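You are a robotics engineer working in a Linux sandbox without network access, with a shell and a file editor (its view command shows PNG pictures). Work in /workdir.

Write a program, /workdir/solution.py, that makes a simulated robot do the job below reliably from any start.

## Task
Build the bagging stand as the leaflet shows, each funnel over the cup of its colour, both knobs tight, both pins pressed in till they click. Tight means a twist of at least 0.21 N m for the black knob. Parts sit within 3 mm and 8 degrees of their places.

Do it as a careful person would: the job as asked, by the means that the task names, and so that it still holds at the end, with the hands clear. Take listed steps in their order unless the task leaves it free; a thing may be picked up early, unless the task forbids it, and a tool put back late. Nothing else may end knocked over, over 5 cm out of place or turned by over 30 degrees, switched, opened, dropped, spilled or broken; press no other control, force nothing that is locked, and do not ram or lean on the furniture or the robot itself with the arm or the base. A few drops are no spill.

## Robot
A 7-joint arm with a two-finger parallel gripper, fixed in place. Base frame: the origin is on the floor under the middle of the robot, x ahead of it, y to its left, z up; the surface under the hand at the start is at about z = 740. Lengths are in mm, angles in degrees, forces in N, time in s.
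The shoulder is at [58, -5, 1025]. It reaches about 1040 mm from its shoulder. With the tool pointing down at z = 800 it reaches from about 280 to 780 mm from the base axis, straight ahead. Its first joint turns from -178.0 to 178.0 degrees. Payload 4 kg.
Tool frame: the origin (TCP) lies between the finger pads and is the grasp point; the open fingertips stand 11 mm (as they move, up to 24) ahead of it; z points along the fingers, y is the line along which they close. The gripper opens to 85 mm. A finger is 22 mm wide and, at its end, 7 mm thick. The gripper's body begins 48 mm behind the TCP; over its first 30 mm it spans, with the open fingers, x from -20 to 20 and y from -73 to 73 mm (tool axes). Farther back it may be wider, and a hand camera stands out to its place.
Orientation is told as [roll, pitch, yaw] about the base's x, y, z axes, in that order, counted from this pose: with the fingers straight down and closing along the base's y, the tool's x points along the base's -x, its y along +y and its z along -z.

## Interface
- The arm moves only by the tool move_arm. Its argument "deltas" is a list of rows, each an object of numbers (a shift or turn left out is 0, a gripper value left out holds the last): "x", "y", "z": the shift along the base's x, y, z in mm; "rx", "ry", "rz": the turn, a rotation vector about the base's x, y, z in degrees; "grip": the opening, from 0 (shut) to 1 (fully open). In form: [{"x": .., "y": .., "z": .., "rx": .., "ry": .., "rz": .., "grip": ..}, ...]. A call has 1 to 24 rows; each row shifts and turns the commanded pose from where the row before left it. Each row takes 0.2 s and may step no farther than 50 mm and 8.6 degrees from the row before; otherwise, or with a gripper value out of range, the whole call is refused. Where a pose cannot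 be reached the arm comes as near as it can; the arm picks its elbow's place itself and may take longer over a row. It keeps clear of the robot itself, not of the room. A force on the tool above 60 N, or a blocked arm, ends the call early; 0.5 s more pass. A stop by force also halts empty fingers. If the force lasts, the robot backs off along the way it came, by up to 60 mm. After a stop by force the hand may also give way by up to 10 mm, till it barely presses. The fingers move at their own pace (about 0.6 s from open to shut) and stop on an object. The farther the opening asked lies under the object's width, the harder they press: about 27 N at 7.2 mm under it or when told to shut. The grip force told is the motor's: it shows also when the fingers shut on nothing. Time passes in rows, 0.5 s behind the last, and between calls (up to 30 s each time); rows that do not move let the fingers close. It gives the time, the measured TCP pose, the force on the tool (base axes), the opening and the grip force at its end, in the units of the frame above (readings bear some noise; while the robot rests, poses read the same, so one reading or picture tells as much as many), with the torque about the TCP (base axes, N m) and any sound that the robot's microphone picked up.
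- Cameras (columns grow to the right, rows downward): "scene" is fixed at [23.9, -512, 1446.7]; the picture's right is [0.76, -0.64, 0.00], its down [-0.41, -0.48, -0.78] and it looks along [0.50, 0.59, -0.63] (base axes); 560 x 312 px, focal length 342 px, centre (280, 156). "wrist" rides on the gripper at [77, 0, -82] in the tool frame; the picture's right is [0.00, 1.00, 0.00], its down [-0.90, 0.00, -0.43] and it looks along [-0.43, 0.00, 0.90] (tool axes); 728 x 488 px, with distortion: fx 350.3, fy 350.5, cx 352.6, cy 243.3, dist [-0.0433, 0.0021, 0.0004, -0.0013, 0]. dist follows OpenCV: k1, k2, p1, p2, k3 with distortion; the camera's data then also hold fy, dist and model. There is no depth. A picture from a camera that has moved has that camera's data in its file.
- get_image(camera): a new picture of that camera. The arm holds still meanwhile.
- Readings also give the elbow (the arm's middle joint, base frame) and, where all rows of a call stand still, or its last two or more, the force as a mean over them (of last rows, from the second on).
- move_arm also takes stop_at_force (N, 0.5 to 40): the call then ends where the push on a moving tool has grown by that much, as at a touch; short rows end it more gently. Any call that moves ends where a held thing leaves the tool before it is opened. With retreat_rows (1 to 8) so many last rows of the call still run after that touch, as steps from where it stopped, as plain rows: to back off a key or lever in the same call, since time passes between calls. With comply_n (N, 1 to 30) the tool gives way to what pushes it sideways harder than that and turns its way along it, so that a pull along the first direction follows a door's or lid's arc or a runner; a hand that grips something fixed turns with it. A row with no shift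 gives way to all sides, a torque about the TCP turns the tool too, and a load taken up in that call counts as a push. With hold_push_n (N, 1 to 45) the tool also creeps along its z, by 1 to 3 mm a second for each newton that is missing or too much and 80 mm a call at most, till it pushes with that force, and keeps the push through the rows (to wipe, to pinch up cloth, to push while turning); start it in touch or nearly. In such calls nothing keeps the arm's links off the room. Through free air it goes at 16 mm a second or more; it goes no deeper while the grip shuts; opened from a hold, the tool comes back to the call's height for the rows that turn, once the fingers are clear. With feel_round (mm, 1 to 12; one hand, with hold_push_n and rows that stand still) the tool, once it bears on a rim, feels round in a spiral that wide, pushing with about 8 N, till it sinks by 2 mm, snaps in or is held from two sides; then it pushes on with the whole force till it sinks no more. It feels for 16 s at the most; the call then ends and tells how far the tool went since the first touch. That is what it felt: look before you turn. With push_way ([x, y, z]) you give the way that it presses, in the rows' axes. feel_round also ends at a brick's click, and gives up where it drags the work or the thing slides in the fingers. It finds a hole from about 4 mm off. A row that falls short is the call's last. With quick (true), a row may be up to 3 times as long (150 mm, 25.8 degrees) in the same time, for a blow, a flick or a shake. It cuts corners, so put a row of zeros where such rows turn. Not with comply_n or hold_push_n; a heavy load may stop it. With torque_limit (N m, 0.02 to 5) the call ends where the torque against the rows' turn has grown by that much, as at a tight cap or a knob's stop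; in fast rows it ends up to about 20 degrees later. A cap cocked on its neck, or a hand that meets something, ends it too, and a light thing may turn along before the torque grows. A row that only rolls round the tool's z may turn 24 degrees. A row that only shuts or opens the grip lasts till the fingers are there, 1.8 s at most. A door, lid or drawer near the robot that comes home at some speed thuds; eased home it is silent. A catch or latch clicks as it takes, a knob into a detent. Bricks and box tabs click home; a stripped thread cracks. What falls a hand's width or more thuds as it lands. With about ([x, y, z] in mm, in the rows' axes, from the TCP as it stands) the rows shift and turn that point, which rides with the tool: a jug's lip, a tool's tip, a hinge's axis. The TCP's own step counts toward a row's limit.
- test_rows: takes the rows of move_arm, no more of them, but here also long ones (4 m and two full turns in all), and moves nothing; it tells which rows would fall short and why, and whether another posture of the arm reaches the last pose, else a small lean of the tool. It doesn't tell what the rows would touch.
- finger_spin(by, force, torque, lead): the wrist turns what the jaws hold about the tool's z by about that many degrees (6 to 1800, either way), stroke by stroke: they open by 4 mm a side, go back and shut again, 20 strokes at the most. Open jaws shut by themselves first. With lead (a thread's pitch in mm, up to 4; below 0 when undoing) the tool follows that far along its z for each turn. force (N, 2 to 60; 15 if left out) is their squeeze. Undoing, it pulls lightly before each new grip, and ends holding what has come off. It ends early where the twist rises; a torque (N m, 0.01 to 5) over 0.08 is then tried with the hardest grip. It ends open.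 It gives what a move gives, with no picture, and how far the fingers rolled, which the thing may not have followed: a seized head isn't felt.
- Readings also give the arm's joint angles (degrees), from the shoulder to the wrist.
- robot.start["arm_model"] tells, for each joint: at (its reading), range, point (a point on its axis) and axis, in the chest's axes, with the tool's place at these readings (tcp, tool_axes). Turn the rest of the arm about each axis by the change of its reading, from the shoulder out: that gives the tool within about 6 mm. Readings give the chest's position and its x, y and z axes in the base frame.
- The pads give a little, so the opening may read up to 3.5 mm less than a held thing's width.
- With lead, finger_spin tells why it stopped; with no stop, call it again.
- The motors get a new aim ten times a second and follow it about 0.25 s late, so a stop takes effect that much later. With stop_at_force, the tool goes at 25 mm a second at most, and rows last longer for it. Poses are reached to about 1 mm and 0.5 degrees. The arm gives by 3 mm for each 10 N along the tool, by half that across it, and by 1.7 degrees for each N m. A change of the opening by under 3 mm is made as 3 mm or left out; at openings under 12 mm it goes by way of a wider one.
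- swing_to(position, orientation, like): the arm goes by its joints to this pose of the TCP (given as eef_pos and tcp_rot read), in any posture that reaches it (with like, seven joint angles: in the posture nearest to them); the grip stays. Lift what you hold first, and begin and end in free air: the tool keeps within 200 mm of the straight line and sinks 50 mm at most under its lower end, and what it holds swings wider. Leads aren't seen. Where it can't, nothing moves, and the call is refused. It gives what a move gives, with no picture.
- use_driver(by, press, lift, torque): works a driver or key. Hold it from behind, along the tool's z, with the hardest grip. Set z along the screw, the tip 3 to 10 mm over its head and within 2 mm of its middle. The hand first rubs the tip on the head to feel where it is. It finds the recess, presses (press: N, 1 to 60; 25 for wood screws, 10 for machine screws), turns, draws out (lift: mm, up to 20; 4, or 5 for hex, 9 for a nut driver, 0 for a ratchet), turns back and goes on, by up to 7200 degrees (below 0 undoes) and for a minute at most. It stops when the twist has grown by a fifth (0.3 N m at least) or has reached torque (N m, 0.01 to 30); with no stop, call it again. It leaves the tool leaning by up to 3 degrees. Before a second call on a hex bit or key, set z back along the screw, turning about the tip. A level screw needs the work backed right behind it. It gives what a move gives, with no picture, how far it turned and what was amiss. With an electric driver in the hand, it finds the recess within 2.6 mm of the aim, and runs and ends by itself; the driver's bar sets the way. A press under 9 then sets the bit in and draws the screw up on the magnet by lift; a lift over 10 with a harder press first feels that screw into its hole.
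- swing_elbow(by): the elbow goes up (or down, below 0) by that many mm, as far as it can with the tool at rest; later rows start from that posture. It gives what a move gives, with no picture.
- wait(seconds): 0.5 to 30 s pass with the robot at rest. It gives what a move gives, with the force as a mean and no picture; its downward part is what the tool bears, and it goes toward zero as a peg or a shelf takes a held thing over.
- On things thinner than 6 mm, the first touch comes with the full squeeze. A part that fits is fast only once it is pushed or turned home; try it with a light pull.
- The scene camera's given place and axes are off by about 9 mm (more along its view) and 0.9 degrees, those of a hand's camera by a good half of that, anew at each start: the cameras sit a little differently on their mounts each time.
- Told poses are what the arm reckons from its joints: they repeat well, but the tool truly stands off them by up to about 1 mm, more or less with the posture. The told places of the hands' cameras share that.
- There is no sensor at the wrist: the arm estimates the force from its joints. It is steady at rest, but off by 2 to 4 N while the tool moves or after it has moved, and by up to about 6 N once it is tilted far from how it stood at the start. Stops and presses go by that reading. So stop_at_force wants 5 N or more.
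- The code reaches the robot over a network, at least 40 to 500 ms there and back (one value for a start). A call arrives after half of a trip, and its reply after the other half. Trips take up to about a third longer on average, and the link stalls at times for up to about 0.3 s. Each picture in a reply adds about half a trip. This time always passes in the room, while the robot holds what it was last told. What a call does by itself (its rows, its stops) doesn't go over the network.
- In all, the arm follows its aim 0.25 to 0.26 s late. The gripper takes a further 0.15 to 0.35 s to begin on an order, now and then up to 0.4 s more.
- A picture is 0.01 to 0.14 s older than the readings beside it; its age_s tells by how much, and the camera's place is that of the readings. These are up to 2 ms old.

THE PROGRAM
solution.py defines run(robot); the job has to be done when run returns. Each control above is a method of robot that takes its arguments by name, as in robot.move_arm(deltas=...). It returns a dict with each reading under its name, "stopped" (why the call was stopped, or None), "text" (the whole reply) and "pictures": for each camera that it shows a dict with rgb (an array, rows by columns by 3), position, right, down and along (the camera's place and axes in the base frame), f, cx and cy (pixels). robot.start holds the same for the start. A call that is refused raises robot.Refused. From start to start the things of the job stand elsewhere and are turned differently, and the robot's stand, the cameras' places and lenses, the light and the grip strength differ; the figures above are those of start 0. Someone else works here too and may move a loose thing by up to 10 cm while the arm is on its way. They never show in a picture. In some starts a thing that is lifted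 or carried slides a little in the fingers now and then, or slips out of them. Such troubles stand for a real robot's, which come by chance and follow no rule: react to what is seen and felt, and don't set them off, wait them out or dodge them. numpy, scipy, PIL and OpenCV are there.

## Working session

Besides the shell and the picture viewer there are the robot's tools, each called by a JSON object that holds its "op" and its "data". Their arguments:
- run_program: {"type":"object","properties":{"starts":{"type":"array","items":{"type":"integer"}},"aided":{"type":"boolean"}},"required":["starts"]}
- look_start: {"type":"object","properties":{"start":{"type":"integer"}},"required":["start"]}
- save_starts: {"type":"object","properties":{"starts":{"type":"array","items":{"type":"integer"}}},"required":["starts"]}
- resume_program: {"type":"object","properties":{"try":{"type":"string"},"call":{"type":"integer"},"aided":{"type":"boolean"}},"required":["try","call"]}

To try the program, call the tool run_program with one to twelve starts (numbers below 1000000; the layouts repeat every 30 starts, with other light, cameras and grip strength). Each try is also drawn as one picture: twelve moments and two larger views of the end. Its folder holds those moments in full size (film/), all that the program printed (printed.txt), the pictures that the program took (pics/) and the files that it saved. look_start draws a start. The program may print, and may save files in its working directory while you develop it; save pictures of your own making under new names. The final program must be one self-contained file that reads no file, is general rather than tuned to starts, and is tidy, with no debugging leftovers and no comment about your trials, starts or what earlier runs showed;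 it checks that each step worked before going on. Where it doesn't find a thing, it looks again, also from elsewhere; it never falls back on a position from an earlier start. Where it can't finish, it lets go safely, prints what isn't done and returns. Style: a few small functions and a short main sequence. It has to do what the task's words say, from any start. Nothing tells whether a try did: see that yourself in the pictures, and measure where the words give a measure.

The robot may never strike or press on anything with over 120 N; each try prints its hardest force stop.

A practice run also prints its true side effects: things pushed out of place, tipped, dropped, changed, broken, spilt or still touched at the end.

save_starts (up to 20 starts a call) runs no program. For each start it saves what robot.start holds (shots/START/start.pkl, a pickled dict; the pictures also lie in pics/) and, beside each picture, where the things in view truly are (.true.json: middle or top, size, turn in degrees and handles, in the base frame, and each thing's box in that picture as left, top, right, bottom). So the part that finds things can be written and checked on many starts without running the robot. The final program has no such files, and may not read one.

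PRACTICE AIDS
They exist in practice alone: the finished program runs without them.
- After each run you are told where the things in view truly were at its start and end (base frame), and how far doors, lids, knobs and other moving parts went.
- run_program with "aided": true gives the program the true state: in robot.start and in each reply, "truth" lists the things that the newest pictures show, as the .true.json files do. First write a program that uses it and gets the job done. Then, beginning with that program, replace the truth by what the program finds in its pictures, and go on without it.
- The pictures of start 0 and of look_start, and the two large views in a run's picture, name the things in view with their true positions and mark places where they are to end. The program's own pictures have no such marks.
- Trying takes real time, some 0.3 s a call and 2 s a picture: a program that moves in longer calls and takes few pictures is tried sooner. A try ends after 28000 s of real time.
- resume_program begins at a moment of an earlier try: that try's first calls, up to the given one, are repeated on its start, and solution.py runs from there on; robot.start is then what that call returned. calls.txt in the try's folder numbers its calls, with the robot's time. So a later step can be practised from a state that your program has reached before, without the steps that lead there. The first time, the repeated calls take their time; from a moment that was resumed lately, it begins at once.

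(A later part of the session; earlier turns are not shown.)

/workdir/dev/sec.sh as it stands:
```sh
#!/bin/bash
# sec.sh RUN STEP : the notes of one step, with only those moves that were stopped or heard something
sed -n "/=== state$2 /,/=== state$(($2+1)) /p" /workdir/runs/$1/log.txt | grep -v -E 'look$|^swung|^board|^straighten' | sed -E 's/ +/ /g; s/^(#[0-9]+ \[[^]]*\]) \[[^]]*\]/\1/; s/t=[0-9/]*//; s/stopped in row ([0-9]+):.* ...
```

```bash
cd /workdir && cat dev/src/60_plan.py dev/src/70_bench.py
```

```text
# ---------------------------------------------------------------- planning grasps

@dataclass(frozen=True, eq=False)
class Kind:
    """How a kind of part is handled. It is held across its own y axis, spun about its z as the hold says."""
    entry: float            # how far above its seat it begins to engage
    holds: tuple            # (x, z, spin): where the pads take it, best first
    depths: tuple           # how far the fingertips reach past that point, best first
    lean: float             # the most that the hand may lean when it sets the part in
    reversible: bool = False
    sides: tuple = (0,)     # how far off the pads' middle that point may lie
    rights: tuple = ()      # tilts from which it falls flat by itself
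    cant: float = 0         # how far it is rolled towards the robot on the way in, to keep the hand off the bridge


OFF_MIDDLE = (0, 4, -4, 7, -7)
KINDS = {CUP: Kind(12, ((0, 14, 0), (0, 4, 0)), (12, 6), 25),
         TUBE: Kind(ROD_TOP - BASE_TOP, ((0, 22, 0), (0, 8, 0), (0, -8, 0)), (14, 7, 3, 0), 25, True),
         BRIDGE: Kind(ROD_TOP - BASE_TOP - 70, ((0, 0, 0),), (9, 2.5), 15, True),
         WASHER: Kind(ROD_TOP - BASE_TOP - 78, ((0, 0, 0),), (2.8, 1, -1), 15, True, OFF_MIDDLE, (22, 45)),
         KNOB: Kind(8, ((0, 3, 0),), (7, 4, 1), 0, False, OFF_MIDDLE),
         FUNNEL: Kind(20, ((0, 23, 0), (0, -25, 0)), (12, 6), 25),
         PIN: Kind(12, ((0, 16, 0), (0, 4, 0)), (10, 2, 1), 55, False, (0, 9, -9)),
         PAD: Kind(40, tuple((x, 0, spin) for x in (-36, 36) for spin in (0, 180)), (3, 1), 35, cant=5.5),
         KEEPER: Kind(29, ((0, 0, 0), (0, 0, 90)), (4.5, 2.5, 0.5), 25, True, OFF_MIDDLE, (20, 38))}
RELEASE = 7     # how much the fingers open to let go
SPOUT = 26      # the width of a funnel's narrow end
LEANS = sorted({side * lean for lean in (0, 12, 24, 35, 45, 55, 66, 78, 90, 125, 135, 145) for side in (-1, 1)})


@dataclass(frozen=True, eq=False)
class Grasp:
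    tool: np.ndarray        # in the part's frame
    width: float
    lean: float = 0
    cost: float = 0


@dataclass
class Plan:
    grasp: Grasp
    opening: float          # of the fingers on the way to the part
    pick: np.ndarray        # the tool's pose on the part
    place: np.ndarray       # the tool's pose with the part at its goal
    cost: float

    @property
    def goal(self):
        return self.place @ inv(self.grasp.tool)


@lru_cache(maxsize=None)
def symmetries(shape):
    """The turns that leave a part as it is."""
    spins = range(0, 360, 15) if isinstance(shape, Lathe) else (0,) if shape is PAD else (0, 180)
    flips = (0, 180) if KINDS[shape].reversible else (0,)
    return np.array([pose(rotation=turn(flip * X) @ turn(spin * Z)) for flip in flips for spin in spins])


@lru_cache(maxsize=None)
def grasps(shape):
    """All ways to hold a kind of part, cheapest first."""
    kind, found = KINDS[shape], []
    for (i, (x, z, spin)), (j, depth), lean, side in itertools.product(enumerate(kind.holds), enumerate(kind.depths),
                                                                       LEANS, kind.sides):
        width = SPOUT if shape is FUNNEL and z < 0 else round(2 * abs(turn(spin * Z)[:, 1]) @ shape.half)
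        tool = pose((x, 0, z), turn(spin * Z) @ turn(lean * Y) @ TOOL_DOWN) @ pose((side, 0, depth - fingertip(width)))
        if room_for(tool, hand_skin(width + 4), [Thing("part", shape, np.eye(4))], 3) >= 0:
            found.append(Grasp(tool, width, lean, 0.3 * i + 0.6 * j + abs(lean) / 20 + abs(side) / 7))
    return sorted(found, key=lambda grasp: grasp.cost)


def hidden_share(part, tool, obstacles):
    """How much of a part the obstacles hide from the hand camera, or nearly so."""
    points, eyes = part.corners[::1 + len(part.corners) // 16], apply(tool, CAMERA_AT + np.outer((-14, 0, 14), Y))
    near = [thing for thing in obstacles if thing.bounds[1][2] > part.place[2] and thing.distance(part.place) < 100]
    return np.mean([np.any([np.zeros(len(points), bool)] + [thing.hides(points, eye) for thing in near], 0) for eye in eyes])


def plausible(tools, width, obstacles):
    """Which of the tool poses point down enough and keep the hand's corners out of the large obstacles."""
    corners = np.vstack([part.corners for part in hand(width) if isinstance(part.shape, Block)])
    kept = np.flatnonzero(tools[:, 2, 2] < -0.53)
    for thing in [thing for thing in obstacles if thing.shape.half.max() > 130]:
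        points = corners @ tools[kept, :3, :3].transpose(0, 2, 1) + tools[kept, None, :3, 3]
        kept = kept[thing.distance(points).min(1) > 0.5]
    return kept


def best_tool(part, poses, grasp, opening, ways, obstacles):
    """Of these poses of a grasped part, the hand's most comfortable one with room for the fingers and the ways out."""
    best, tools = (np.inf, None), poses @ grasp.tool
    shut, opened = hand_skin(grasp.width), hand_skin(round(opening))
    body, fingers = opened[opened[:, 2] < -15], opened[opened[:, 2] >= -15]
    rated = [(posture(tools[k])[1] + (angle_between(tools[k, :3, 2], -Z) / 50) ** 2, k)
             for k in plausible(tools, grasp.width, obstacles)]
    for cost, k in sorted(rated):
        if cost + 0.1 >= best[0]:
            break
        tool, thing = tools[k], replace(part, pose=poses[k])
        checks = [(tool, shut, obstacles)] + [(way(tool), opened, [*obstacles, thing]) for way in ways]
        if all(room_for(*check, 3) >= 0 and np.isfinite(posture(check[0])[1]) for check in checks):
            tall = [other for other in obstacles if other.bounds[1][2] > apply(tool, fingers[:, :3])[:, 2].min()]
            cost += (12 - min(room_for(way(tool), body, obstacles, 12) for way in ways)) / 6
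            cost += (5 - room_for(tool, fingers, tall, 5)) / 3 + 3 * hidden_share(thing, ways[-1](tool), obstacles)
            best = min(best, (cost, tool), key=lambda option: option[0])
    return best


def raised(height):
    return lambda tool: pose(height * Z) @ tool


def drawn_back(distance):
    return lambda tool: tool @ pose(-distance * Z)


def placing(part, goals, obstacles, entry=0, most_lean=180):
    """Gives a function that tells, for a grasp, the cost and the tool's pose to set the part at the best of the goals."""
    ways_out = [raised(h) for h in (entry + 25, *np.linspace(0, entry + 10, 2 + int(entry / 15)))]
    poses = (np.reshape(goals, (-1, 1, 4, 4)) @ symmetries(part.shape)).reshape(-1, 4, 4)

    @lru_cache(maxsize=None)
    def place(grasp):
        allowed = poses if abs(grasp.lean) <= most_lean else poses[:0]
        return best_tool(part, allowed, grasp, grasp.width + RELEASE, ways_out, obstacles)

    return place


def plan_move(part, place, obstacles, failed=()):
    """The best way to take a part and to place it, or None. Grasps that have failed before count as dearer."""
    best, ways_in = None, [raised(20)] + [drawn_back(d) for d in (0, 15, 45)]
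    for grasp, gap in itertools.product(grasps(part.shape), (16, 8)):
        cost = grasp.cost + (16 - gap) / 8 + 1.5 * failed.count(grasp)
        if best and cost + 0.3 >= best.cost or place(grasp)[1] is None:
            continue
        cost += place(grasp)[0]
        if best is None or cost < best.cost:
            extra, pick = best_tool(part, part.pose @ symmetries(part.shape), grasp, grasp.width + gap, ways_in, obstacles)
            if pick is not None and (best is None or cost + extra < best.cost):
                best = Plan(grasp, grasp.width + gap, pick, place(grasp)[1], cost + extra)
    return best


def roomy_spots(bench, obstacles):
    """The few spots on the base or the board with most room round them, each with what it lies on and what stands up."""
    found = []
    for support in (BASE, BOARD):
        top = support.bounds[1][2]
        spots = np.array([(x, y, top) for x in range(-340, 341, 10) for y in range(-130, 131, 10)])
        spots = spots[(abs(support.local(spots)) < support.shape.half + (-35, -35, 1)).all(1)]
        higher = [thing for thing in obstacles if thing.bounds[1][2] > bench.board[2, 3] + top + 2]
        above = apply(bench.board, spots + np.array([12, 60, 110])[:, None, None] * Z)
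        rooms = np.min([thing.distance(above).min(0) for thing in higher]
                       + [norm(above[0] - spot, axis=1) - 15 for spot in bench.uneven], 0)
        comforts = np.minimum(rooms, 90) - abs(norm(above[0, :, :2], axis=1) - 540) / 8
        found += [(comfort, spot, support, higher) for comfort, spot, room in zip(comforts, spots, rooms) if room > 30]
    chosen = []
    for _, *option in sorted(found, key=lambda option: -option[0]):
        chosen += [option] if len(chosen) < 4 and all(norm(option[0] - other[0]) > 60 for other in chosen) else []
    return chosen


def free_spots(part, tilts, bench, obstacles):
    """Poses, a little above the ground, in which the part can be left with one of these tilts."""
    holders = [bench.board @ stored.pose for stored in STORED if stored.name == part.name and tilts[0] == 0]
    if holders:
        return holders
    axes = [Y] if isinstance(part.shape, Lathe) else [X, Y]
    ways = [turn(yaw * Z) @ turn(tilt * axis) for tilt in tilts for axis in axes
            for yaw in range(0, 360, 45 if tilt or len(axes) > 1 else 360)]
    skin, found = np.pad(skin_of(replace(part, pose=np.eye(4)), 8), ((0, 0), (0, 1))), []
    for (spot, support, higher), way in itertools.product(roomy_spots(bench, obstacles), ways):
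        there = pose(spot + (3 - (part.shape.hull @ way.T)[:, 2].min()) * Z, way)
        foot = apply(there, part.shape.hull * 1.15) * (1, 1, 0) + (spot[2] - 4) * Z
        if np.mean(support.distance(foot) < 0) > 0.97 and room_for(bench.board @ there, skin, higher) > 12:
            found.append(bench.board @ there)
    return found


def canted(seat, shape):
    """The pose in which a part is brought onto its seat."""
    cant = KINDS[shape].cant
    return seat @ pose(shape.half[1] * np.sin(np.radians(cant)) * Z, turn(cant * X))


def plan_staging(part, bench, obstacles, failed):
    """A plan that stands the part up on a free spot or, failing that, lays it down where it is easiest to stand up."""
    kind = KINDS[part.shape]
    uprights = [placing(part, free_spots(part, [tilt], bench, obstacles), obstacles) for tilt in (0, *kind.rights)]
    for upright in uprights:
        plan = plan_move(part, upright, obstacles, failed)
        if plan:
            return plan
    lying = free_spots(part, [90], bench, obstacles)
    onward = [plan_move(replace(part, pose=raised(-3)(goal)), uprights[-1], obstacles) for goal in lying]
    ranked = [goal for goal, _ in sorted(zip(lying, onward), key=lambda pair: pair[1].cost if pair[1] else np.inf)]
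    for goals in (ranked[:2], ranked[2:6], ranked[6:]):
        plan = plan or plan_move(part, placing(part, goals, obstacles), obstacles, failed)
    return plan


def plan_part(part, seat, bench, failed=()):
    """A plan that sets the part on its seat or, failing that, leaves it where it is easier to take. Tells which."""
    kind, obstacles = KINDS[part.shape], bench.obstacles(part)
    direct = plan_move(part, placing(part, [canted(seat, part.shape)], obstacles, kind.entry, kind.lean), obstacles, failed)
    plan = direct or plan_staging(part, bench, obstacles, failed)
    if not plan:
        bench.doubt(part)
        raise Trouble(f"found no way to take the {part.name}")
    return plan, plan is direct


# ---------------------------------------------------------------- the bench as it is known

COLOURS = ("blue", "yellow", "red")
KIT = ([Thing(f"{colour} {name}", shape, None, colour) for name, shape in (("funnel", FUNNEL), ("cup", CUP))
        for colour in COLOURS] + [Thing("keeper", KEEPER, None, "yellow")]
       + [Thing(f"{which} {name}", shape, None, colour) for which in ("left", "right")
          for name, shape, colour in (("tube", TUBE, "green"), ("knob", KNOB, "black"), ("washer", WASHER, "white"))])
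STORED = [standing("bridge", BRIDGE, 0, -100, 21), standing("pad", PAD, 260, -110, 17),
          standing("far pin", PIN, 288, 130, 11), standing("near pin", PIN, 332, 130, 11)]
FOUND = 0.35


@dataclass
class Bench:
    board: np.ndarray
    base: np.ndarray = None
    leaflet: np.ndarray = None
    parts: dict = field(default_factory=dict)
    last_seen: dict = field(default_factory=dict)
    uneven: list = field(default_factory=list)          # spots where a part met something as it was set down
    false_leads: list = field(default_factory=list)     # spots where a part seemed to be, but was not

    def lose(self, part):
        self.parts.pop(part.name, None)
        self.last_seen[part.name] = part.place * (1, 1, 0) + (TABLE_Z + 20) * Z

    def doubt(self, part):
        self.false_leads.append(part.place)
        self.lose(part)

    def carry(self, support, before, after):
        """Moves the parts that lie on a support along with its frame."""
        for name, part in self.parts.items():
            if (abs(support.moved(before).local(part.place)[:2]) < support.shape.half[:2]).all():
                self.parts[name] = part.moved(after @ inv(before))

    def move_board(self, board):
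        self.carry(BOARD, self.board, board)
        self.board, self.base = board, board @ inv(self.board) @ self.base

    def move_base(self, base):
        self.carry(BASE, self.base, base)
        self.base = base

    def obstacles(self, without=None):
        return ([thing.moved(self.board) for thing in (TABLE, *FITTINGS, *CLEATS, *NEXT_BENCH)]
                + [thing.moved(self.base) for thing in STAND] + [BEHIND_LEAFLET.moved(self.leaflet)]
                + [part for part in self.parts.values() if without is None or part.name != without.name])

    def known(self, without=None):
        return [thing for thing in self.obstacles(without) if thing.name != "neighbour"]


UNKNOWN = [box("table", (-2000, -2000, 0), (2000, 2000, TABLE_Z + 150))]


def view_from(arm, frame, eye, target, top=Y, obstacles=UNKNOWN):
    """A picture from an eye to a target, all given in a frame; from farther out where the arm would be cramped."""
    eye, target, top = apply(frame, eye), apply(frame, target), frame[:3, :3] @ top
    tools = [arm.looking(eye + shift * unit(X + unit(target * (1, 1, 0))), target, top) for shift in range(0, 121, 20)]
    costs = [max(posture(tool)[1], 1.2) + k / 4 for k, tool in enumerate(tools)]
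    if np.isinf(costs).all():
        raise Trouble("the camera cannot be brought there")
    travel(arm, tools[np.argmin(costs)], obstacles, 85)
    return arm.look()


def overview(arm):
    """Looks down from high up, at one bearing after another, till the board shows."""
    arm.go(within_reach(pose([*arm.tool[:2, 3], TABLE_Z + 380], arm.tool[:3, :3])))
    views, ahead = [], np.degrees(np.arctan2(arm.tool[1, 3], arm.tool[0, 3]))
    for bearing in (np.clip(ahead, -15, 60), 45, 0, -45, 90):
        views.append(view_from(arm, pose(TABLE_Z * Z, turn(bearing * Z)), (500, 0, 560), (500, 0, 0), X))
        board, match = find_board(views)
        log("board", match)  # dbg
        if match > 0.5:
            return board, views
    raise Trouble("the work board was not found")


def survey(arm, board, shift=0):
    """Pictures all over the board and the table round it."""
    near = [((x + shift, -70, 385), (x + shift, -130, 0)) for x in (-340, -170, 0, 170, 340)]
    far = [((x - shift, 90, 390), (x - shift, 110, 0)) for x in (350, 230, 70, -120, -240, -360)]
    views = []
    for stand in near + far:
        with suppress(Trouble):
            views.append(view_from(arm, board, *stand))
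    return views


def place_board(arm, bench, views):
    """Calibrates the camera on the board and finds the leaflet."""
    slanted = [view_from(arm, bench.board, (110 * side, 10, 330), (20 * side, 20, 20), side * X + 0.2 * Y)
               for side in (-1, 1)]
    bench.board, arm.correction = calibrate(views + slanted, bench.board)
    bench.base = bench.board
    bench.leaflet, score = find_leaflet(views[-6:], bench.board)
    log("calibrated", bench.board[:3, 3], turn_of(bench.board[:3, :3]), arm.correction, "leaflet", score)  # dbg


def space_for(bench, views, low=(-550, -230), high=(450, 460)):
    blockers = [BEHIND_LEAFLET.moved(bench.leaflet), BASE.moved(bench.base)]
    return Space(views, bench.board, (*low, 0), (*high, 100), blockers, bench.false_leads)


def explore(arm):
    """Finds the board, the leaflet and the parts. Gives the bench and the leaflet's order of colours."""
    board, views = overview(arm)
    bench = Bench(board)
    views += survey(arm, board)
    place_board(arm, bench, views)
    bench.parts = {part.name: replace(part.moved(bench.board), checked=True) for part in STORED}
    space = space_for(bench, views[-11:])
    for part in KIT:
        found = find_part(space, part, bench.known())
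        if found and found.score > FOUND:
            bench.parts[part.name] = found
        log(part.name, *([found.score, apply(inv(bench.board), found.place), angle_between(found.pose[:3, 2], Z)] if found else []))  # dbg
    return bench, read_colour_order(views, bench.leaflet)


def views_round(arm, bench, spot, height, spread, along=None):
    """Pictures of a spot from three sides, and from both ends of a level way along, as far as the arm gets there."""
    frame, views = pose(spot, turn(np.degrees(np.arctan2(spot[1], spot[0])) * Z)), []
    stands = [(spread * np.array(side), (0, 0, 0)) for side in ((-0.3, 1, 0), (0.4, 0, 0), (-0.3, -1, 0))]
    for way in () if along is None else unit(along * (1, 1, 0)) @ frame[:3, :3] * [[1], [-1]]:
        stands.append((160 * way, 70 * way))
    for eye, target in stands:
        for rise in (0, 60, 120):
            try:
                views.append(view_from(arm, frame, eye + (height + rise) * Z, target, X, bench.obstacles()))
                break
            except Trouble:
                continue
    return views


def space_near(arm, bench, part, spot, reach, along=None):
    """Looks at all the room in which a part lies if it is within that reach of a spot."""
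    views = views_round(arm, bench, spot, 200 + reach, 60 + 0.3 * reach, along)
    if len(views) < 2:
        raise Trouble(f"there is no room to look at the {part.name}")
    middle, margin = apply(inv(bench.board), spot)[:2], reach + max(45, part.shape.half.max())
    return space_for(bench, views, middle - margin, middle + margin)


def search(arm, bench, part):
    """The likeliest place of a part that is not known: round where it was last seen first, then all over."""
    def spaces():
        if part.name in bench.last_seen:
            with suppress(Trouble):
                yield space_near(arm, bench, part, bench.last_seen[part.name], 130)
        for shift in (0, 45):
            yield space_for(bench, survey(arm, bench.board, shift))

    best, merit = None, 0
    for space in spaces():
        found = find_part(space, part, bench.known())
        log("search", part.name, len(space.views), *([found.score, apply(inv(bench.board), found.place)] if found else []))  # dbg
        if found and found.score > 0.2 and space.merit(found) > merit:
            best, merit = found, space.merit(found)
        if merit > FOUND:
            break
    if not best:
        raise Trouble(f"the {part.name} was not found")
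    bench.parts[part.name] = best
    return best


def inspect(arm, bench, part):
    """The pose of a part as pictures from close by show it."""
    lying_cup = part.shape is CUP and abs(part.pose[2, 2]) < 0.65
    space = space_near(arm, bench, part, part.place, 15, part.pose[:3, 2] if lying_cup else None)
    found = find_part(space, replace(part, hints=[part.pose]), bench.known(part))
    log("inspected", *([found.score, apply(inv(bench.board), found.place), tilt_of(found), true_error(arm, found)] if found else []))  # dbg
    enough = (0.48 if part.shape in (WASHER, KNOB) else FOUND) * 0.8 ** space.doubts(part)
    if not found or found.score < max(enough, 0.26):
        bench.doubt(part)
        raise Trouble(f"the {part.name} is not where it seemed to be")
    return found
```

```bash
cd /workdir && cat dev/src/80_work.py dev/src/90_main.py
```

```text
# ---------------------------------------------------------------- taking a part

def tilt_of(part):
    tilt = angle_between(part.pose[:3, 2], Z)
    return min(tilt, 180 - tilt) if KINDS[part.shape].reversible else tilt


def settled(part, bench):
    """A part that stands about upright or lies about level, set exactly so on what bears it."""
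    axis = part.pose[:3, 2]
    aim = axis * (1, 1, 0) if part.shape in (PIN, TUBE, CUP) and abs(axis[2]) < 0.7 else axis * Z
    if angle_between(axis, aim) > {BRIDGE: 1.2, PAD: 2.5, CUP: 3.5, FUNNEL: 3.5, KNOB: 3.5}.get(part.shape, 7):
        return part
    rotation, others = turn_onto(axis, aim) @ part.pose[:3, :3], bench.known(part)
    levels = [replace(part, pose=pose(part.place + lift * Z, rotation)) for lift in np.arange(6, -4.1, -0.25)]
    gaps = np.minimum([gap_under(level, others) for level in levels], 0)
    sunk = np.flatnonzero(gaps < gaps[0] - 0.3)
    return levels[max(sunk[0] - 2, 0)] if len(sunk) else part


def refit_along(thing, axes, views, others, spread, reaches):
    """Refits a thing with the given freedom along and about these axes."""
    frame = pose(thing.place, axes)
    found, score = fit(views, [thing.moved(inv(frame))], frame, spread, reaches, others)
    return replace(thing.moved(found @ inv(frame)), score=score)


def locate(arm, bench, template, seat):
    """The part's pose; one that is not known, or not plainly upright, is looked at first."""
    stored = [] if template.pose is None else [bench.board @ template.pose]
    template = replace(template, hints=[*stored, bench.base @ seat])
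    part = bench.parts.get(template.name)
    if part and part.checked:
        return part
    if not part or tilt_of(part) > 8 or part.score < 0.55:
        part = inspect(arm, bench, part or search(arm, bench, template))
    bench.parts[part.name] = replace(settled(part, bench), checked=True)
    return bench.parts[part.name]


def confirm(arm, bench, part):
    """Checks from just above the part that it is still there. Gives its pose as seen from here."""
    view = arm.look()
    slack = 0.3 if tilt_of(part) < 0.1 and part.shape is not PIN else 2
    seen = refit_along(part, np.eye(3), [view], bench.known(part), (3, 3, 0.15, slack, slack, 3), (7, 5, 3, 2, 2))
    if seen.score < FOUND:
        loose = refit_along(part, np.eye(3), [view], bench.known(part), (4, 4, 2, 3, 3, 5), (12, 9, 7, 5, 3, 2, 2))
        seen = loose if loose.score > 0.55 else seen
    log("confirm", part.name, seen.score, seen.place - part.place, difference(seen.pose, part.pose)[1], true_error(arm, seen))  # dbg
    if seen.score < (0.28 if part.shape is PIN else FOUND):
        bench.lose(part)
        raise Trouble(f"the {part.name} is not where it was")
    if part.shape is CUP and mouth_first(seen, [view]) is not seen:
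        bench.parts[part.name] = flipped(seen)
        raise Trouble(f"the {part.name} lies the other way round")
    return seen


def carried_along(tool, before, after):
    """A tool pose that follows a part's change of pose, but for any spin of a round part."""
    change = after.pose[:3, :3] @ before.pose[:3, :3].T
    if isinstance(before.shape, Lathe):
        change = turn_onto(before.pose[:3, 2], after.pose[:3, 2])
    return pose(after.place, change) @ pose(-before.place) @ tool


def holds(arm):
    return arm.held is not None and -4.5 < arm.width - arm.span < 2.5


def check_hold(arm):
    if not holds(arm):
        raise Trouble(f"the {arm.held.name} is not in the fingers")


def pick(arm, bench, part, plan):
    travel(arm, within_reach(drawn_back(45)(plan.pick)), bench.obstacles(), plan.opening)
    seen = confirm(arm, bench, part)
    bench.parts[part.name], grasp = seen, carried_along(plan.pick, part, seen)
    arm.trim(drawn_back(40)(grasp))
    if not arm.follow([drawn_back(d)(grasp) for d in (*range(35, 4, -5), 3, 1.5, 0)], stop_at_force=10) and difference(arm.tool, grasp)[0] > 3:
        arm.go(drawn_back(45)(arm.tool))
        bench.lose(seen)
        raise Trouble(f"the fingers met something over the {part.name}")
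    arm.grip(0)
    arm.held, arm.span = bench.parts.pop(part.name).moved(inv(arm.tool)), plan.grasp.width
    arm.held = arm.held.moved(pose(-arm.held.place * Y))
    check_hold(arm)
    arm.follow([raised(height)(arm.aim) for height in (2, 6, 14, 25)])
    check_hold(arm)


# ---------------------------------------------------------------- setting it in

def see_held(arm, bench, view):
    """Measures how the part sits in the fingers; it may have slid or swivelled. Tells whether it was made out."""
    def from_guess(part, slide=0, swivel=0):
        pinch = view.tool @ pose((fingertip(arm.span) - 7) * Z)
        guess = part.moved(pinch @ pose(slide, turn(swivel * Y)) @ inv(pinch))
        return refit_along(guess, view.tool[:3, :3], [view], bench.known(), (2, 1, 0.7, 0.1, 3, 0.3), (8, 6, 4, 3, 2, 2))

    held = arm.held.moved(view.tool)
    seen = from_guess(held)
    if seen.score < (0.7 if seen.shape in (TUBE, CUP) else 0.5) and seen.shape is not PIN:
        slips = [((x, 0, z), swivel) for x in (-4, 0, 4) for z in (0, 6) for swivel in (-15, 0, 15)]
        slips += [((0, 0, z), side * swivel) for z in (0, 5) for side in (-1, 1) for swivel in (27, 39, 51)]
        slips += [(-sunk * view.tool[2, :3], 0) for sunk in (8, 14, 20, 26, 32)]
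        tries = sorted([from_guess(held, *slip) for slip in slips], key=lambda thing: -thing.score)
        tries = [from_guess(thing, z * Z, swivel) for thing in tries[:2] for z in (-3, 0, 3) for swivel in (-6, 0, 6)]
        seen = max([seen, *tries], key=lambda thing: thing.score + 0.15 * (thing is seen))
    log("held", seen.score, seen.moved(inv(view.tool)).place - arm.held.place, turn_of(seen.moved(inv(view.tool)).pose[:3, :3] @ arm.held.pose[:3, :3].T), true_error(arm, seen))  # dbg
    if seen.score > 0.42:
        arm.held = seen.moved(inv(view.tool))
    return seen.score > FOUND or seen.shape is PIN


def see_stand(arm, bench, views):
    """Measures anew where the board lies, and the base on it."""
    others = [*bench.parts.values(), *([arm.held.moved(arm.tool)] if arm.held else [])]
    landmarks = FITTINGS + [thing.moved(inv(bench.board) @ bench.base) for thing in STAND]
    board, score = fit(views, landmarks, bench.board, (3, 3, 0.3, 0.002, 0.002, 0.3), (7, 5, 3, 2, 2), others)
    log("board", score, (inv(bench.board) @ board)[:3, 3], turn_of((inv(bench.board) @ board)[:3, :3]))  # dbg
    if score > 0.3:
        bench.move_board(board)
    base, score = fit(views, STAND, bench.base, (1, 1, 0.002, 0.002, 0.002, 0.3), (7, 5, 3, 2, 2), others)
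    if score < 0.45:
        pushed = fit(views, STAND, bench.base, (5, 5, 0.002, 0.002, 0.002, 2), (24, 16, 10, 7, 5, 3, 2, 2), others)
        base, score = pushed if pushed[1] > 0.6 else (base, score)
    log("base", score, apply(inv(bench.board) @ base, (0, 55, 0))[:2] - (0, 55), turn_of((inv(bench.board) @ base)[:3, :3])[2])  # dbg
    if score > 0.38:
        bench.move_base(base)


def tool_for(arm, goal):
    """The nearest tool pose that has the held part at the goal."""
    part = arm.held.moved(arm.tool)
    if isinstance(part.shape, Lathe):
        axis = part.pose[:3, 2] * np.sign(part.pose[:3, 2] @ goal[:3, 2])
        there = pose(goal[:3, 3], turn_onto(axis, goal[:3, 2]) @ part.pose[:3, :3])
    else:
        there = min((goal @ way for way in symmetries(part.shape)), key=lambda end: difference(end, part.pose)[1])
    return there @ inv(arm.held.pose)


def line_up(arm, bench, seat, height, must_see):
    """Holds the part that high over its seat, by what one picture shows of both. Gives the tool's pose at the seat."""
    for _ in range(3):
        check_hold(arm)
        view = arm.look()
        if not see_held(arm, bench, view) and must_see:
            raise Trouble(f"the {arm.held.name} does not sit in the fingers as it should")
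        see_stand(arm, bench, [view])
        home = tool_for(arm, bench.base @ seat)
        if room_for(home, hand_skin(round(arm.width)), bench.obstacles(), 3) < -2.5:
            raise Trouble(f"the {arm.held.name} has shifted in the fingers")
        shift, angle = difference(raised(height)(home), arm.tool)
        arm.trim(raised(height)(home))
        if shift < 2.5 and angle < 2.5:
            break
    return home


def lower(arm, home, heights, force=8):
    """Goes straight down through the heights over a pose till something resists. Gives the height reached."""
    arm.follow([raised(height)(home) for height in heights if height < height_over(arm, home)], stop_at_force=force)
    return height_over(arm, home)


def height_over(arm, home):
    return arm.tool[2, 3] - home[2, 3]


def feel_in(arm, home, push, enough):
    """Pushes on and, unless the part sinks to that height, feels round for the opening. Gives the seat as felt."""
    for feeling in ({}, {"feel_round": 3}):
        if height_over(arm, home) > enough:
            arm.follow([arm.aim] * 5, hold_push_n=push, push_way=[0, 0, -1], **feeling)
            arm.aim = arm.tool
            log("felt", feeling, height_over(arm, home), arm.reply.get("the tool went since the first touch"))  # dbg
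    drift = (arm.tool[:3, 3] - home[:3, 3]) * (1, 1, 0)
    if norm(drift) > 6.5:
        raise Trouble(f"the {arm.held.name} has slid off beside its seat")
    return pose(drift) @ home


def slide_on(arm, home, entry):
    """Lowers a loose-fitting part onto its seat. Tells whether it got there, or well down a rod."""
    heights = sorted({*range(entry - 4, entry + 4), *range(3, entry, 4), *range(-3, 3)}, reverse=True)
    for force in (8, 13, 16, 16):
        height = lower(arm, home, heights, force)
        log("lowered to", height)  # dbg
        if height < 2.5:
            return True
        home = feel_in(arm, home, 10, max(height - 3.5, 2.5))
        if height_over(arm, home) > max(height - 2, 2.5):
            break
    return entry - height_over(arm, home) > 55


def rolled(axis, tool, angles):
    """The tool's poses when turned clockwise by these angles about an upright axis through a point."""
    return [pose(axis, turn(-angle * Z)) @ pose(-axis) @ tool for angle in angles]


def start_thread(arm, home, entry):
    """Sets a knob on its rod and gives it a first turn under a light push."""
    if lower(arm, home, range(entry + 8, -1, -1), 6) > entry + 3:
        home = feel_in(arm, home, 8, entry + 3)
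    log("knob touches at", height_over(arm, home))  # dbg
    if height_over(arm, home) > entry + 3:
        return False
    arm.follow(rolled((home @ arm.held.pose)[:3, 3], arm.aim, range(8, 97, 8)), hold_push_n=6, push_way=[0, 0, -1])
    arm.aim = arm.tool
    return True


def press_in(arm, home, entry):
    """Starts a pin in its hole and presses it down, as hard as the fingers can hold it, till it clicks."""
    if lower(arm, home, range(entry + 6, 0, -1), 6) > entry - 3:
        home = feel_in(arm, home, 8, entry - 3)
    if height_over(arm, home) > entry - 3:
        return CLICK in arm.heard
    for depth in (2, 6, 11):
        if CLICK not in arm.heard:
            lower(arm, home, range(entry, -depth - 1, -1), 24)
    log("pressed", arm.heard, height_over(arm, home))  # dbg
    return True


def let_go(arm, bench, rise):
    """Opens a little and leaves straight up."""
    check_hold(arm)
    part = replace(arm.held.moved(arm.tool), checked=False)
    arm.grip(arm.span + RELEASE)
    bench.parts[part.name], arm.held = part, None
    arm.follow([within_reach(raised(height)(arm.aim)) for height in (4, 12, *np.linspace(24, rise, 1 + int(rise / 30)))])


def set_down(arm, bench, place, goal):
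    """Leaves the part on a free spot, to take it anew."""
    travel(arm, raised(25)(place), bench.obstacles())
    check_hold(arm)
    made_out = see_held(arm, bench, arm.look())
    home = tool_for(arm, goal)
    arm.go(raised(15 if made_out else 25)(home))
    height = lower(arm, home, (*range(24, 3, -3), *range(3, -7, -1)), 6)
    log("set down at", height)  # dbg
    if height > 4 and made_out and holds(arm):
        bench.uneven.append(goal[:3, 3])
        raise Trouble(f"the {arm.held.name} met something where it was to be set down")
    let_go(arm, bench, 45)


def set_in(arm, bench, plan, seat, must_see):
    """Takes the held part to its seat and leaves it there."""
    shape = arm.held.shape
    entry, insert = KINDS[shape].entry, {KNOB: start_thread, PIN: press_in}.get(shape, slide_on)
    travel(arm, within_reach(raised(entry + 28)(plan.place)), bench.obstacles())
    for _ in range(3):
        home = line_up(arm, bench, canted(seat, shape), entry + 10, must_see)
        if insert(arm, home, entry):
            return let_go(arm, bench, max(entry + 10, 45))
        arm.go(raised(entry + 10 - height_over(arm, home))(arm.tool))
    raise Trouble(f"the {arm.held.name} did not go in")


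def free_hand(arm, bench):
    """Puts what the hand holds on a free spot."""
    for tilt in (0, 90):
        obstacles, grasp = bench.obstacles(), Grasp(inv(arm.held.pose), arm.span)
        _, place = placing(arm.held, free_spots(arm.held, [tilt], bench, obstacles), obstacles)(grasp)
        if place is not None:
            return set_down(arm, bench, place, place @ arm.held.pose)
    put_down_here(arm, bench)


def put_down_here(arm, bench):
    lower(arm, arm.tool, range(-4, -400, -4), 6)
    let_go(arm, bench, 60)


def back_off(arm, bench):
    """Draws back after a mishap, and notes if the part has left the fingers."""
    if arm.held and not holds(arm):
        bench.lose(arm.held.moved(arm.tool))
        arm.held = None
        arm.grip(max(arm.span, arm.width) + RELEASE)
    arm.go(within_reach(raised(40)(arm.tool)))


# ---------------------------------------------------------------- making fast and checking

STROKE, PITCH, TORQUE, CLICK = 288, 1.25, 0.33, "snap"


def tighten(arm, bench, seat):
    """Runs a started knob down stroke by stroke and then tightens it. Tells whether it took the torque."""
    def stroke_start():
        axis = (bench.base @ seat)[:3, 3]
        facing = np.degrees(np.arctan2(axis[1], axis[0])) + 180 + STROKE / 2
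        return axis, pose(axis + (fingertip(width) - 1) * Z, turn(facing * Z) @ TOOL_DOWN)

    width, tight = 2 * KNOB.half[0], False
    travel(arm, raised(45)(stroke_start()[1]), bench.obstacles(), width + 12, bearable=0.2)
    see_stand(arm, bench, [arm.look()])
    axis, start = stroke_start()
    arm.trim(raised(30)(start))
    if lower(arm, start, range(27, -1, -3)) > 3:
        raise Trouble("the fingers met something over the knob")
    for _ in range(12):
        arm.grip(0)
        if abs(arm.width - width) > 4:
            break
        free = arm.follow(rolled(axis, start, range(24, STROKE + 1, 24)), torque_limit=0.24)
        log("stroke", free, arm.reply["ft_torque"])  # dbg
        arm.grip(width + 12)
        if not free:
            arm.roll_to(rolled(axis, start, [STROKE / 4])[0])
            arm.command("finger_spin", by=40, torque=TORQUE, lead=PITCH)
            log(arm.text.replace("\n", "|"))  # dbg
            tight = "twist" in (arm.stopped or "")
            if tight:
                break
        arm.roll_to(start)
    arm.grip(width + 12)
    arm.go(raised(45)(arm.aim))
    return tight


def press_top(arm, bench, seat):
    """Presses on a started pin's top with a shut fingertip. Tells whether it has clicked."""
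    if CLICK not in arm.heard:
        top = (bench.base @ seat)[:3, 3] + PIN.half[2] * Z
        leaning = bench.base[:3, :3] @ turn(90 * Z) @ turn(-12 * Y) @ turn(180 * Z) @ TOOL_DOWN
        on_top = pose(top, leaning) @ pose((0, 3, -fingertip(0)))
        travel(arm, raised(25)(on_top), bench.obstacles(), 0)
        for depth in (12, 26):
            if CLICK not in arm.heard:
                arm.trim(raised(20)(on_top))
                lower(arm, on_top, np.linspace(18, -depth, 23), 40)
        arm.go(raised(45)(on_top))
        arm.grip(20)
    return CLICK in arm.heard


def is_near(part, seat, play=0):
    """Whether a part sits on its seat, or up to that much above it."""
    way = part.place - seat[:3, 3]
    angles = [difference(part.pose, seat @ turned)[1] for turned in symmetries(part.shape)]
    angle = tilt_of(part) if isinstance(part.shape, Lathe) else min(angles)
    return norm(way - np.clip(way[2], 0, play) * Z) < 2.8 + play / 8 and angle < 6 + play / 2


def is_seated(arm, bench, name, seat):
    """Looks whether the part sits where it should: from where the hand is and, in doubt, from other sides."""
    def shows_in(views):
        see_stand(arm, bench, views)
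        part = bench.parts[name]
        seen = refit_along(part, np.eye(3), views, bench.known(part), (1, 1, 0.5, 0.4, 0.4, 0.4), (4, 3, 2, 2))
        log("seated?", name, seen.score, seen.place - part.place, tilt_of(seen), true_error(arm, part))  # dbg
        return seen.score > 0.42 and norm(seen.place - part.place) < 2.8 and tilt_of(seen) < 6

    bench.parts[name] = replace(bench.parts[name], pose=bench.base @ seat)
    return shows_in([arm.look()]) or shows_in(views_round(arm, bench, bench.parts[name].place, 200, 90))


def bring(arm, bench, part, seat, tried):
    """Takes a part to its seat. One that is awkward to take is only stood up elsewhere; tells which it was."""
    plan, direct = plan_part(part, bench.base @ seat, bench, tried)
    tried.append(plan.grasp)
    log("plan", part.name, direct, plan.cost, plan.opening, "leans", angle_between(plan.pick[:3, 2], -Z), angle_between(plan.place[:3, 2], -Z))  # dbg
    pick(arm, bench, part, plan)
    if direct:
        set_in(arm, bench, plan, seat, must_see=len(tried) < 3)
    else:
        set_down(arm, bench, plan.place, plan.goal)
    tried.pop()
    return direct


def install(arm, bench, template, seat):
    """One step of the leaflet; after a mishap the part is found and taken again."""
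    arm.heard, tried, make_fast = "", [], {KNOB: tighten, PIN: press_top}.get(template.shape)
    for _ in range(10):
        try:
            if arm.held:
                free_hand(arm, bench)
            part = locate(arm, bench, template, seat)
            home = is_near(part, bench.base @ seat)
            started = make_fast and is_near(part, bench.base @ seat, KINDS[part.shape].entry)
            if not (home or started or bring(arm, bench, part, seat, tried)):
                continue
            if template.shape is KNOB and OPTIONS.get("fast"): arm.look(); log("started knob", true_error(arm, bench.parts[part.name])); return  # dbg
            if (not make_fast or make_fast(arm, bench, seat)) and (home or is_seated(arm, bench, part.name, seat)):
                return
            bench.lose(bench.parts[part.name])
            raise Trouble(f"the {part.name} is not home")
        except (Trouble, ValueError, cv2.error) as trouble:
            print(f"{trouble}; trying again")
            log("TROUBLE", trouble, "" if isinstance(trouble, Trouble) else traceback.format_exc())  # dbg
            back_off(arm, bench)
    for put_away in (free_hand, put_down_here):
        with suppress(Trouble):
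            if arm.held:
                put_away(arm, bench)
    raise Trouble(f"the {template.name} could not be fitted")


# ---------------------------------------------------------------- the job

def leaflet_steps(colours):
    """The parts in the leaflet's order, each with its seat in the base's frame."""
    sides, bridge_top = list(zip(("left", "right"), ROD_X)), BASE_TOP + 78
    bottoms = ([(f"{colour} cup", x, ROW_Y, BASE_TOP - 12) for colour, x in zip(colours, SEAT_X)]
               + [(f"{side} tube", x, ROW_Y, BASE_TOP) for side, x in sides]
               + [("bridge", 0, ROW_Y, BASE_TOP + 70)]
               + [(f"{side} washer", x, ROW_Y, bridge_top) for side, x in sides]
               + [(f"{side} knob", x, ROW_Y, bridge_top + 8) for side, x in sides]
               + [(f"{colour} funnel", x, ROW_Y, bridge_top - 20) for colour, x in zip(colours, SEAT_X)]
               + [(f"{which} pin", PIN_X, y, BASE_TOP - 12) for which, y in zip(("far", "near"), PIN_Y)]
               + [("pad", PIN_X + 60, np.mean(PIN_Y), BASE_TOP), ("keeper", PIN_X, np.mean(PIN_Y), BASE_TOP + 11)])
    parts = {part.name: part for part in KIT + STORED}
    return [(parts[name], pose((x, y, z + parts[name].shape.half[2]), turn(90 * (name == "keeper") * Z)))
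            for name, x, y, z in bottoms]


def run(robot):
    arm, steps = Arm(robot), leaflet_steps(COLOURS)
    try:
        bench, colours = explore(arm)
        steps = leaflet_steps(colours)
        while steps:
            save_state(arm, bench, colours, 17 - len(steps))  # dbg
            install(arm, bench, *steps[0])
            steps.pop(0)
        print("The stand is built.")
    except Trouble as trouble:
        print(f"Stopped: {trouble}. Not fitted: {', '.join(part.name for part, _ in steps)}.")
    arm.go(within_reach(raised(80)(arm.tool)))
# dbg-begin
def true_error(arm, part):
    words = [w for w in part.name.split() if w not in ("left", "right", "far", "near")]
    same = [t for t in getattr(arm, "truth", None) or [] if all(w in t["name"] for w in words)]
    if not same: return ""
    t = min(same, key=lambda t: norm(t["centre"] - part.place))
    return f"| truth {(t['centre'] - part.place).round(1)} tilt {t['tilt']}"


def save_state(arm, bench, colours, done):
    pickle.dump(dict(board=bench.board, base=bench.base, leaflet=bench.leaflet, mount=arm.mount, correction=arm.correction, colours=colours, done=done,
                     parts={k: (p.pose, p.score, p.checked) for k, p in bench.parts.items()}), open(f"state{done}.pkl", "wb"))
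    log(f"=== state{done} at call {arm.calls} time", arm.reply["time_s"], "real", round(time.time() - T0))


def load_state(robot, path):
    d = pickle.load(open(path, "rb"))
    if "wrist" not in robot.start.get("pictures", {}): robot.start["pictures"] = robot.get_image(camera="wrist")["pictures"]
    arm = Arm(robot); arm.mount, arm.correction = d["mount"], d["correction"]
    parts = {p.name: p for p in KIT + STORED}
    return arm, Bench(d["board"], d.get("base", d["board"]), d["leaflet"], {k: replace(parts[k], pose=p, score=s, checked=c) for k, (p, s, c) in d["parts"].items()}), d["colours"], d["done"]


T0 = time.time()
OPTIONS = eval(open("/workdir/options.txt").read())


plain_run = run
def run(robot):
    try:
        if not OPTIONS or list(OPTIONS) == ["fast"]: plain_run(robot); raise SystemExit
        if OPTIONS.get("resume"):
            arm, bench, colours, done = load_state(robot, "/workdir/runs/" + OPTIONS["resume"]); arm.calls = OPTIONS.get("call", 0)
        else:
            arm = Arm(robot); (bench, colours), done = explore(arm), 0
        i = done - 1
        for i, (part, seat) in list(enumerate(leaflet_steps(colours)))[done:OPTIONS.get("stop")]:
            save_state(arm, bench, colours, i)
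            if i not in OPTIONS.get("skip", ()): install(arm, bench, part, seat)
        save_state(arm, bench, colours, i + 1)
        if OPTIONS.get("then"): exec(open(OPTIONS["then"]).read(), {**globals(), **locals()})
    except SystemExit: pass
    except Exception: print(traceback.format_exc()[-600:])
    pickle.dump(SHOTS, open("shots.pkl", "wb"))
    open("log.txt", "w").write("\n".join(LOG) + "\n")
# dbg-end
```

```bash
cd /workdir && bash dev/sec.sh 038_start223 14 | cut -c1-200 | head -120
```

```text
=== state14 at call 616 time 1192.10 real 2101
plan near pin True 0.01 22 leans 0.00 0.01
confirm near pin 0.66 [-0.36 -0.72 -0.03] 1.94 | truth [-101. 392. 2.6] tilt 2
#623 [512.7 23.5 933.4] [-1. 0.2 -0.9] 0.00  stopped in row 10: the held thing left the tool; the command thud
TROUBLE stopped on the way: stopped in row 10: the held thing left the tool; the commanded pose is now the measured one 
search near pin 3 0.61 [164.31 77.54 16.19]
inspected 0.57 [164.3 77.09 18.69] 64.23 | truth [-48.3 223.7 20.9] tilt 2
plan near pin True 11.59 22 leans 26.72 55.01
confirm near pin 0.75 [1.7 1.04 0. ] 2.91 | truth [-50. 222.6 20.9] tilt 2
held 0.57 [-1.63 -0.52 0.75] [-0.01 6.95 -0.03] | truth [ 33.2 0.8 -39.9] tilt 2
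base 0.62 [-0.31 0.52] 0.15
TROUBLE the near pin has shifted in the fingers 
held 0.48 [-0.88 0.22 1.1 ] [0. 5.16 0.08] | truth [ 18.8 -38.8 -14.8] tilt 2
set down at -6.11
inspected 0.54 [-99.56 12.52 27.4 ] 90.67 | truth [ 16.1 -38.7 11.4] tilt 2
plan near pin False 9.22 22 leans 0.07 0.00
confirm near pin 0.41 [0.9 0.45 0.01] 1.78 | truth [ 15.2 -39.2 10.9] tilt 2
held 0.41 [0.7 0.09 0.12] [-0. 0.18 0.06] | truth [ 47.7 330.5 -0.9] tilt 2
#676 [ 440.3 -135.4 775.2] [-1.7 1.7 0.8] 5.60  stop13 
set down at -2.83
inspected 0.50 [267.07 -19.55 10.44] 92.43 | truth [ 47.3 328. 28.4] tilt 2
plan near pin True 7.68 22 leans 45.00 45.00
confirm near pin 0.45 [ 0.37 -0.21 -0.03] 2.92 | truth [ 46.9 328.2 26.9] tilt 2
held 0.56 [ 0.34 0.35 -0.7 ] [ 0.01 2.31 -0.06] | truth [ 32.8 0.7 -41.6] tilt 2
base 0.72 [-0.2 0.33] -0.07
held 0.59 [ 0.19 0.06 -0.42] [ 0.01 1.16 -0.13] | truth [ 32.3 0.8 -23.1] tilt 2
base 0.68 [-0.19 0.26] -0.11
#698 [456. 213.6 805.2] [-2.7 -0.8 -0.3] 5.20  stop10 
#699 [455.8 212.9 799.7] [-3.2 -0.1 -1.2] 0.00  stopped in row 4: the held thing left the tool; the commande 
felt {} 7.65 None
pressed thud -2.35
TROUBLE the near pin is not in the fingers 
search near pin 3 0.60 [-28.79 3.19 30.74]
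inspected 0.56 [-29.12 3.24 29.7 ] 90.98 | truth [24.5 32.2 9.1] tilt 1
plan near pin True 11.05 14 leans 45.00 45.00
confirm near pin 0.51 [ 0.45 1.45 -0.01] 0.65 | truth [24. 30.8 10.8] tilt 1
held 0.30 [1.44 0.01 0.38] [ 0.01 0.59 -0.08] | truth [ 32.6 1.1 -39.1] tilt 1
base 0.68 [-0.44 0.13] -0.21
held 0.31 [1.41 0.11 0.38] [ 0. 1.19 -0. ] | truth [ 33.3 -2. -22.1] tilt 1
base 0.73 [0.15 0.22] -0.09
held 0.30 [1.54 0.13 0.29] [ 0.01 0.49 -0.02] | truth [ 33.5 0.3 -20.7] tilt 1
base 0.68 [0.12 0.27] -0.05
#734 [454.6 212. 817.9] [-2.7 0.1 0. ] 6.00  stop10 
felt {} 0.38 None
pressed thud -10.72
#747 [450.9 186.8 828.3] [-2.2 -0.4 0.3] 0.00  stop21 
TROUBLE the near pin is not home 
search near pin 3 0.45 [-61.18 -3.38 37.88]
inspected 0.37 [-61.13 -3.96 34.24] 5.86 | truth [32.4 0.4 5.3] tilt 1
plan near pin True 0.72 22 leans 12.00 12.00
confirm near pin 0.51 [-0.49 0.23 -0.1 ] 1.34 | truth [32.9 0.2 5.7] tilt 1
held 0.55 [-2.41 -0.62 -0.2 ] [ 0.01 -1.07 0.02] | truth [ 35.3 2.5 -40. ] tilt 1
base 0.71 [-0.09 0.13] 0.10
held 0.59 [-0.77 -0.08 -0.17] [-0.02 2.14 -0.05] | truth [ 35.2 0.7 -20.5] tilt 1
base 0.74 [-0.11 0.08] 0.06
held 0.59 [ 0.08 -0.02 0.07] [-0.03 -0.18 -0.06] | truth [ 34.4 0.1 -20. ] tilt 1
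base 0.73 [-0.16 0.15] 0.12
#777 [455.6 190. 814.9] [-2.3 0.9 0.4] 6.00  stop17 
pressed thud -8.70
#789 [448.9 188. 827.9] [-2.8 0.8 2.9] 0.00  stop21 
TROUBLE the near pin is not home 
search near pin 3 0.32 [-61.51 -2.73 29.94]
search near pin 11 0.56 [-62.21 -2.1 42.83]
inspected 0.46 [-61.81 -2.8 39.48] 6.09 | truth [31.6 -1.8 0.7] tilt 0
#835 [449.2 188.7 828. ] [-3.4 0.3 1.8] 0.00  stop16 
TROUBLE the near pin is not home 
search near pin 3 0.46 [-62.48 -2.7 33.99]
inspected 0.52 [-61.82 -3.61 30.74] 7.09 | truth [32.4 -1.8 9.4] tilt 0
plan near pin True 1.15 22 leans 9.16 12.01
confirm near pin 0.34 [ 1.8 -2.56 -0.03] 1.86 | truth [30.6 0.8 9.5] tilt 0
held 0.37 [-0.29 0.11 -0.17] [-0.01 -0.76 0.03] | truth [ 33.1 0.2 -39.4] tilt 0
base 0.76 [-0.25 0.23] 0.17
held 0.34 [ 0.7 0.14 -0.04] [-0.02 3.74 0.04] | truth [ 32. -0.6 -20.6] tilt 0
base 0.75 [-0.31 0.28] 0.20
pressed thud -9.16
#874 [455. 190. 830.1] [-3. -0.9 2.9] 0.00  stop21 
TROUBLE the near pin is not home 
search near pin 3 0.50 [-61.55 -5.7 38.67]
inspected 0.52 [-61.1 -5.72 32.37] 7.99 | truth [32.9 -0.7 8.2] tilt 0
plan near pin True 0.73 22 leans 11.04 12.00
confirm near pin 0.37 [ 0.39 -0.64 -0.14] 0.82 | truth [32.6 -0. 8.3] tilt 0
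held 0.44 [-2.66 0.4 -0.34] [ 0.04 -1.24 0.08] | truth [ 33.8 2.5 -38.7] tilt 0
base 0.72 [-0.45 0.48] 0.03
held 0.46 [ 0.22 -0.01 -0. ] [0.02 0.35 0.06] | truth [ 32.6 0.4 -21. ] tilt 0
base 0.69 [-0.44 0.46] 0.01
#902 [453.8 190.2 812.5] [-2. 2. 2.] 6.00  stop18 
pressed thud -11.27
#915 [449.6 188.5 828. ] [-3.6 -0.5 3.4] 0.00  stop16 
TROUBLE the near pin is not home 
search near pin 3 0.59 [-62.53 -3.73 28.72]
inspected 0.35 [-61.53 -3.49 34.75] 6.66 | truth [31.8 -1.5 5.3] tilt 0
TROUBLE the near pin is not where it seemed to be 
```

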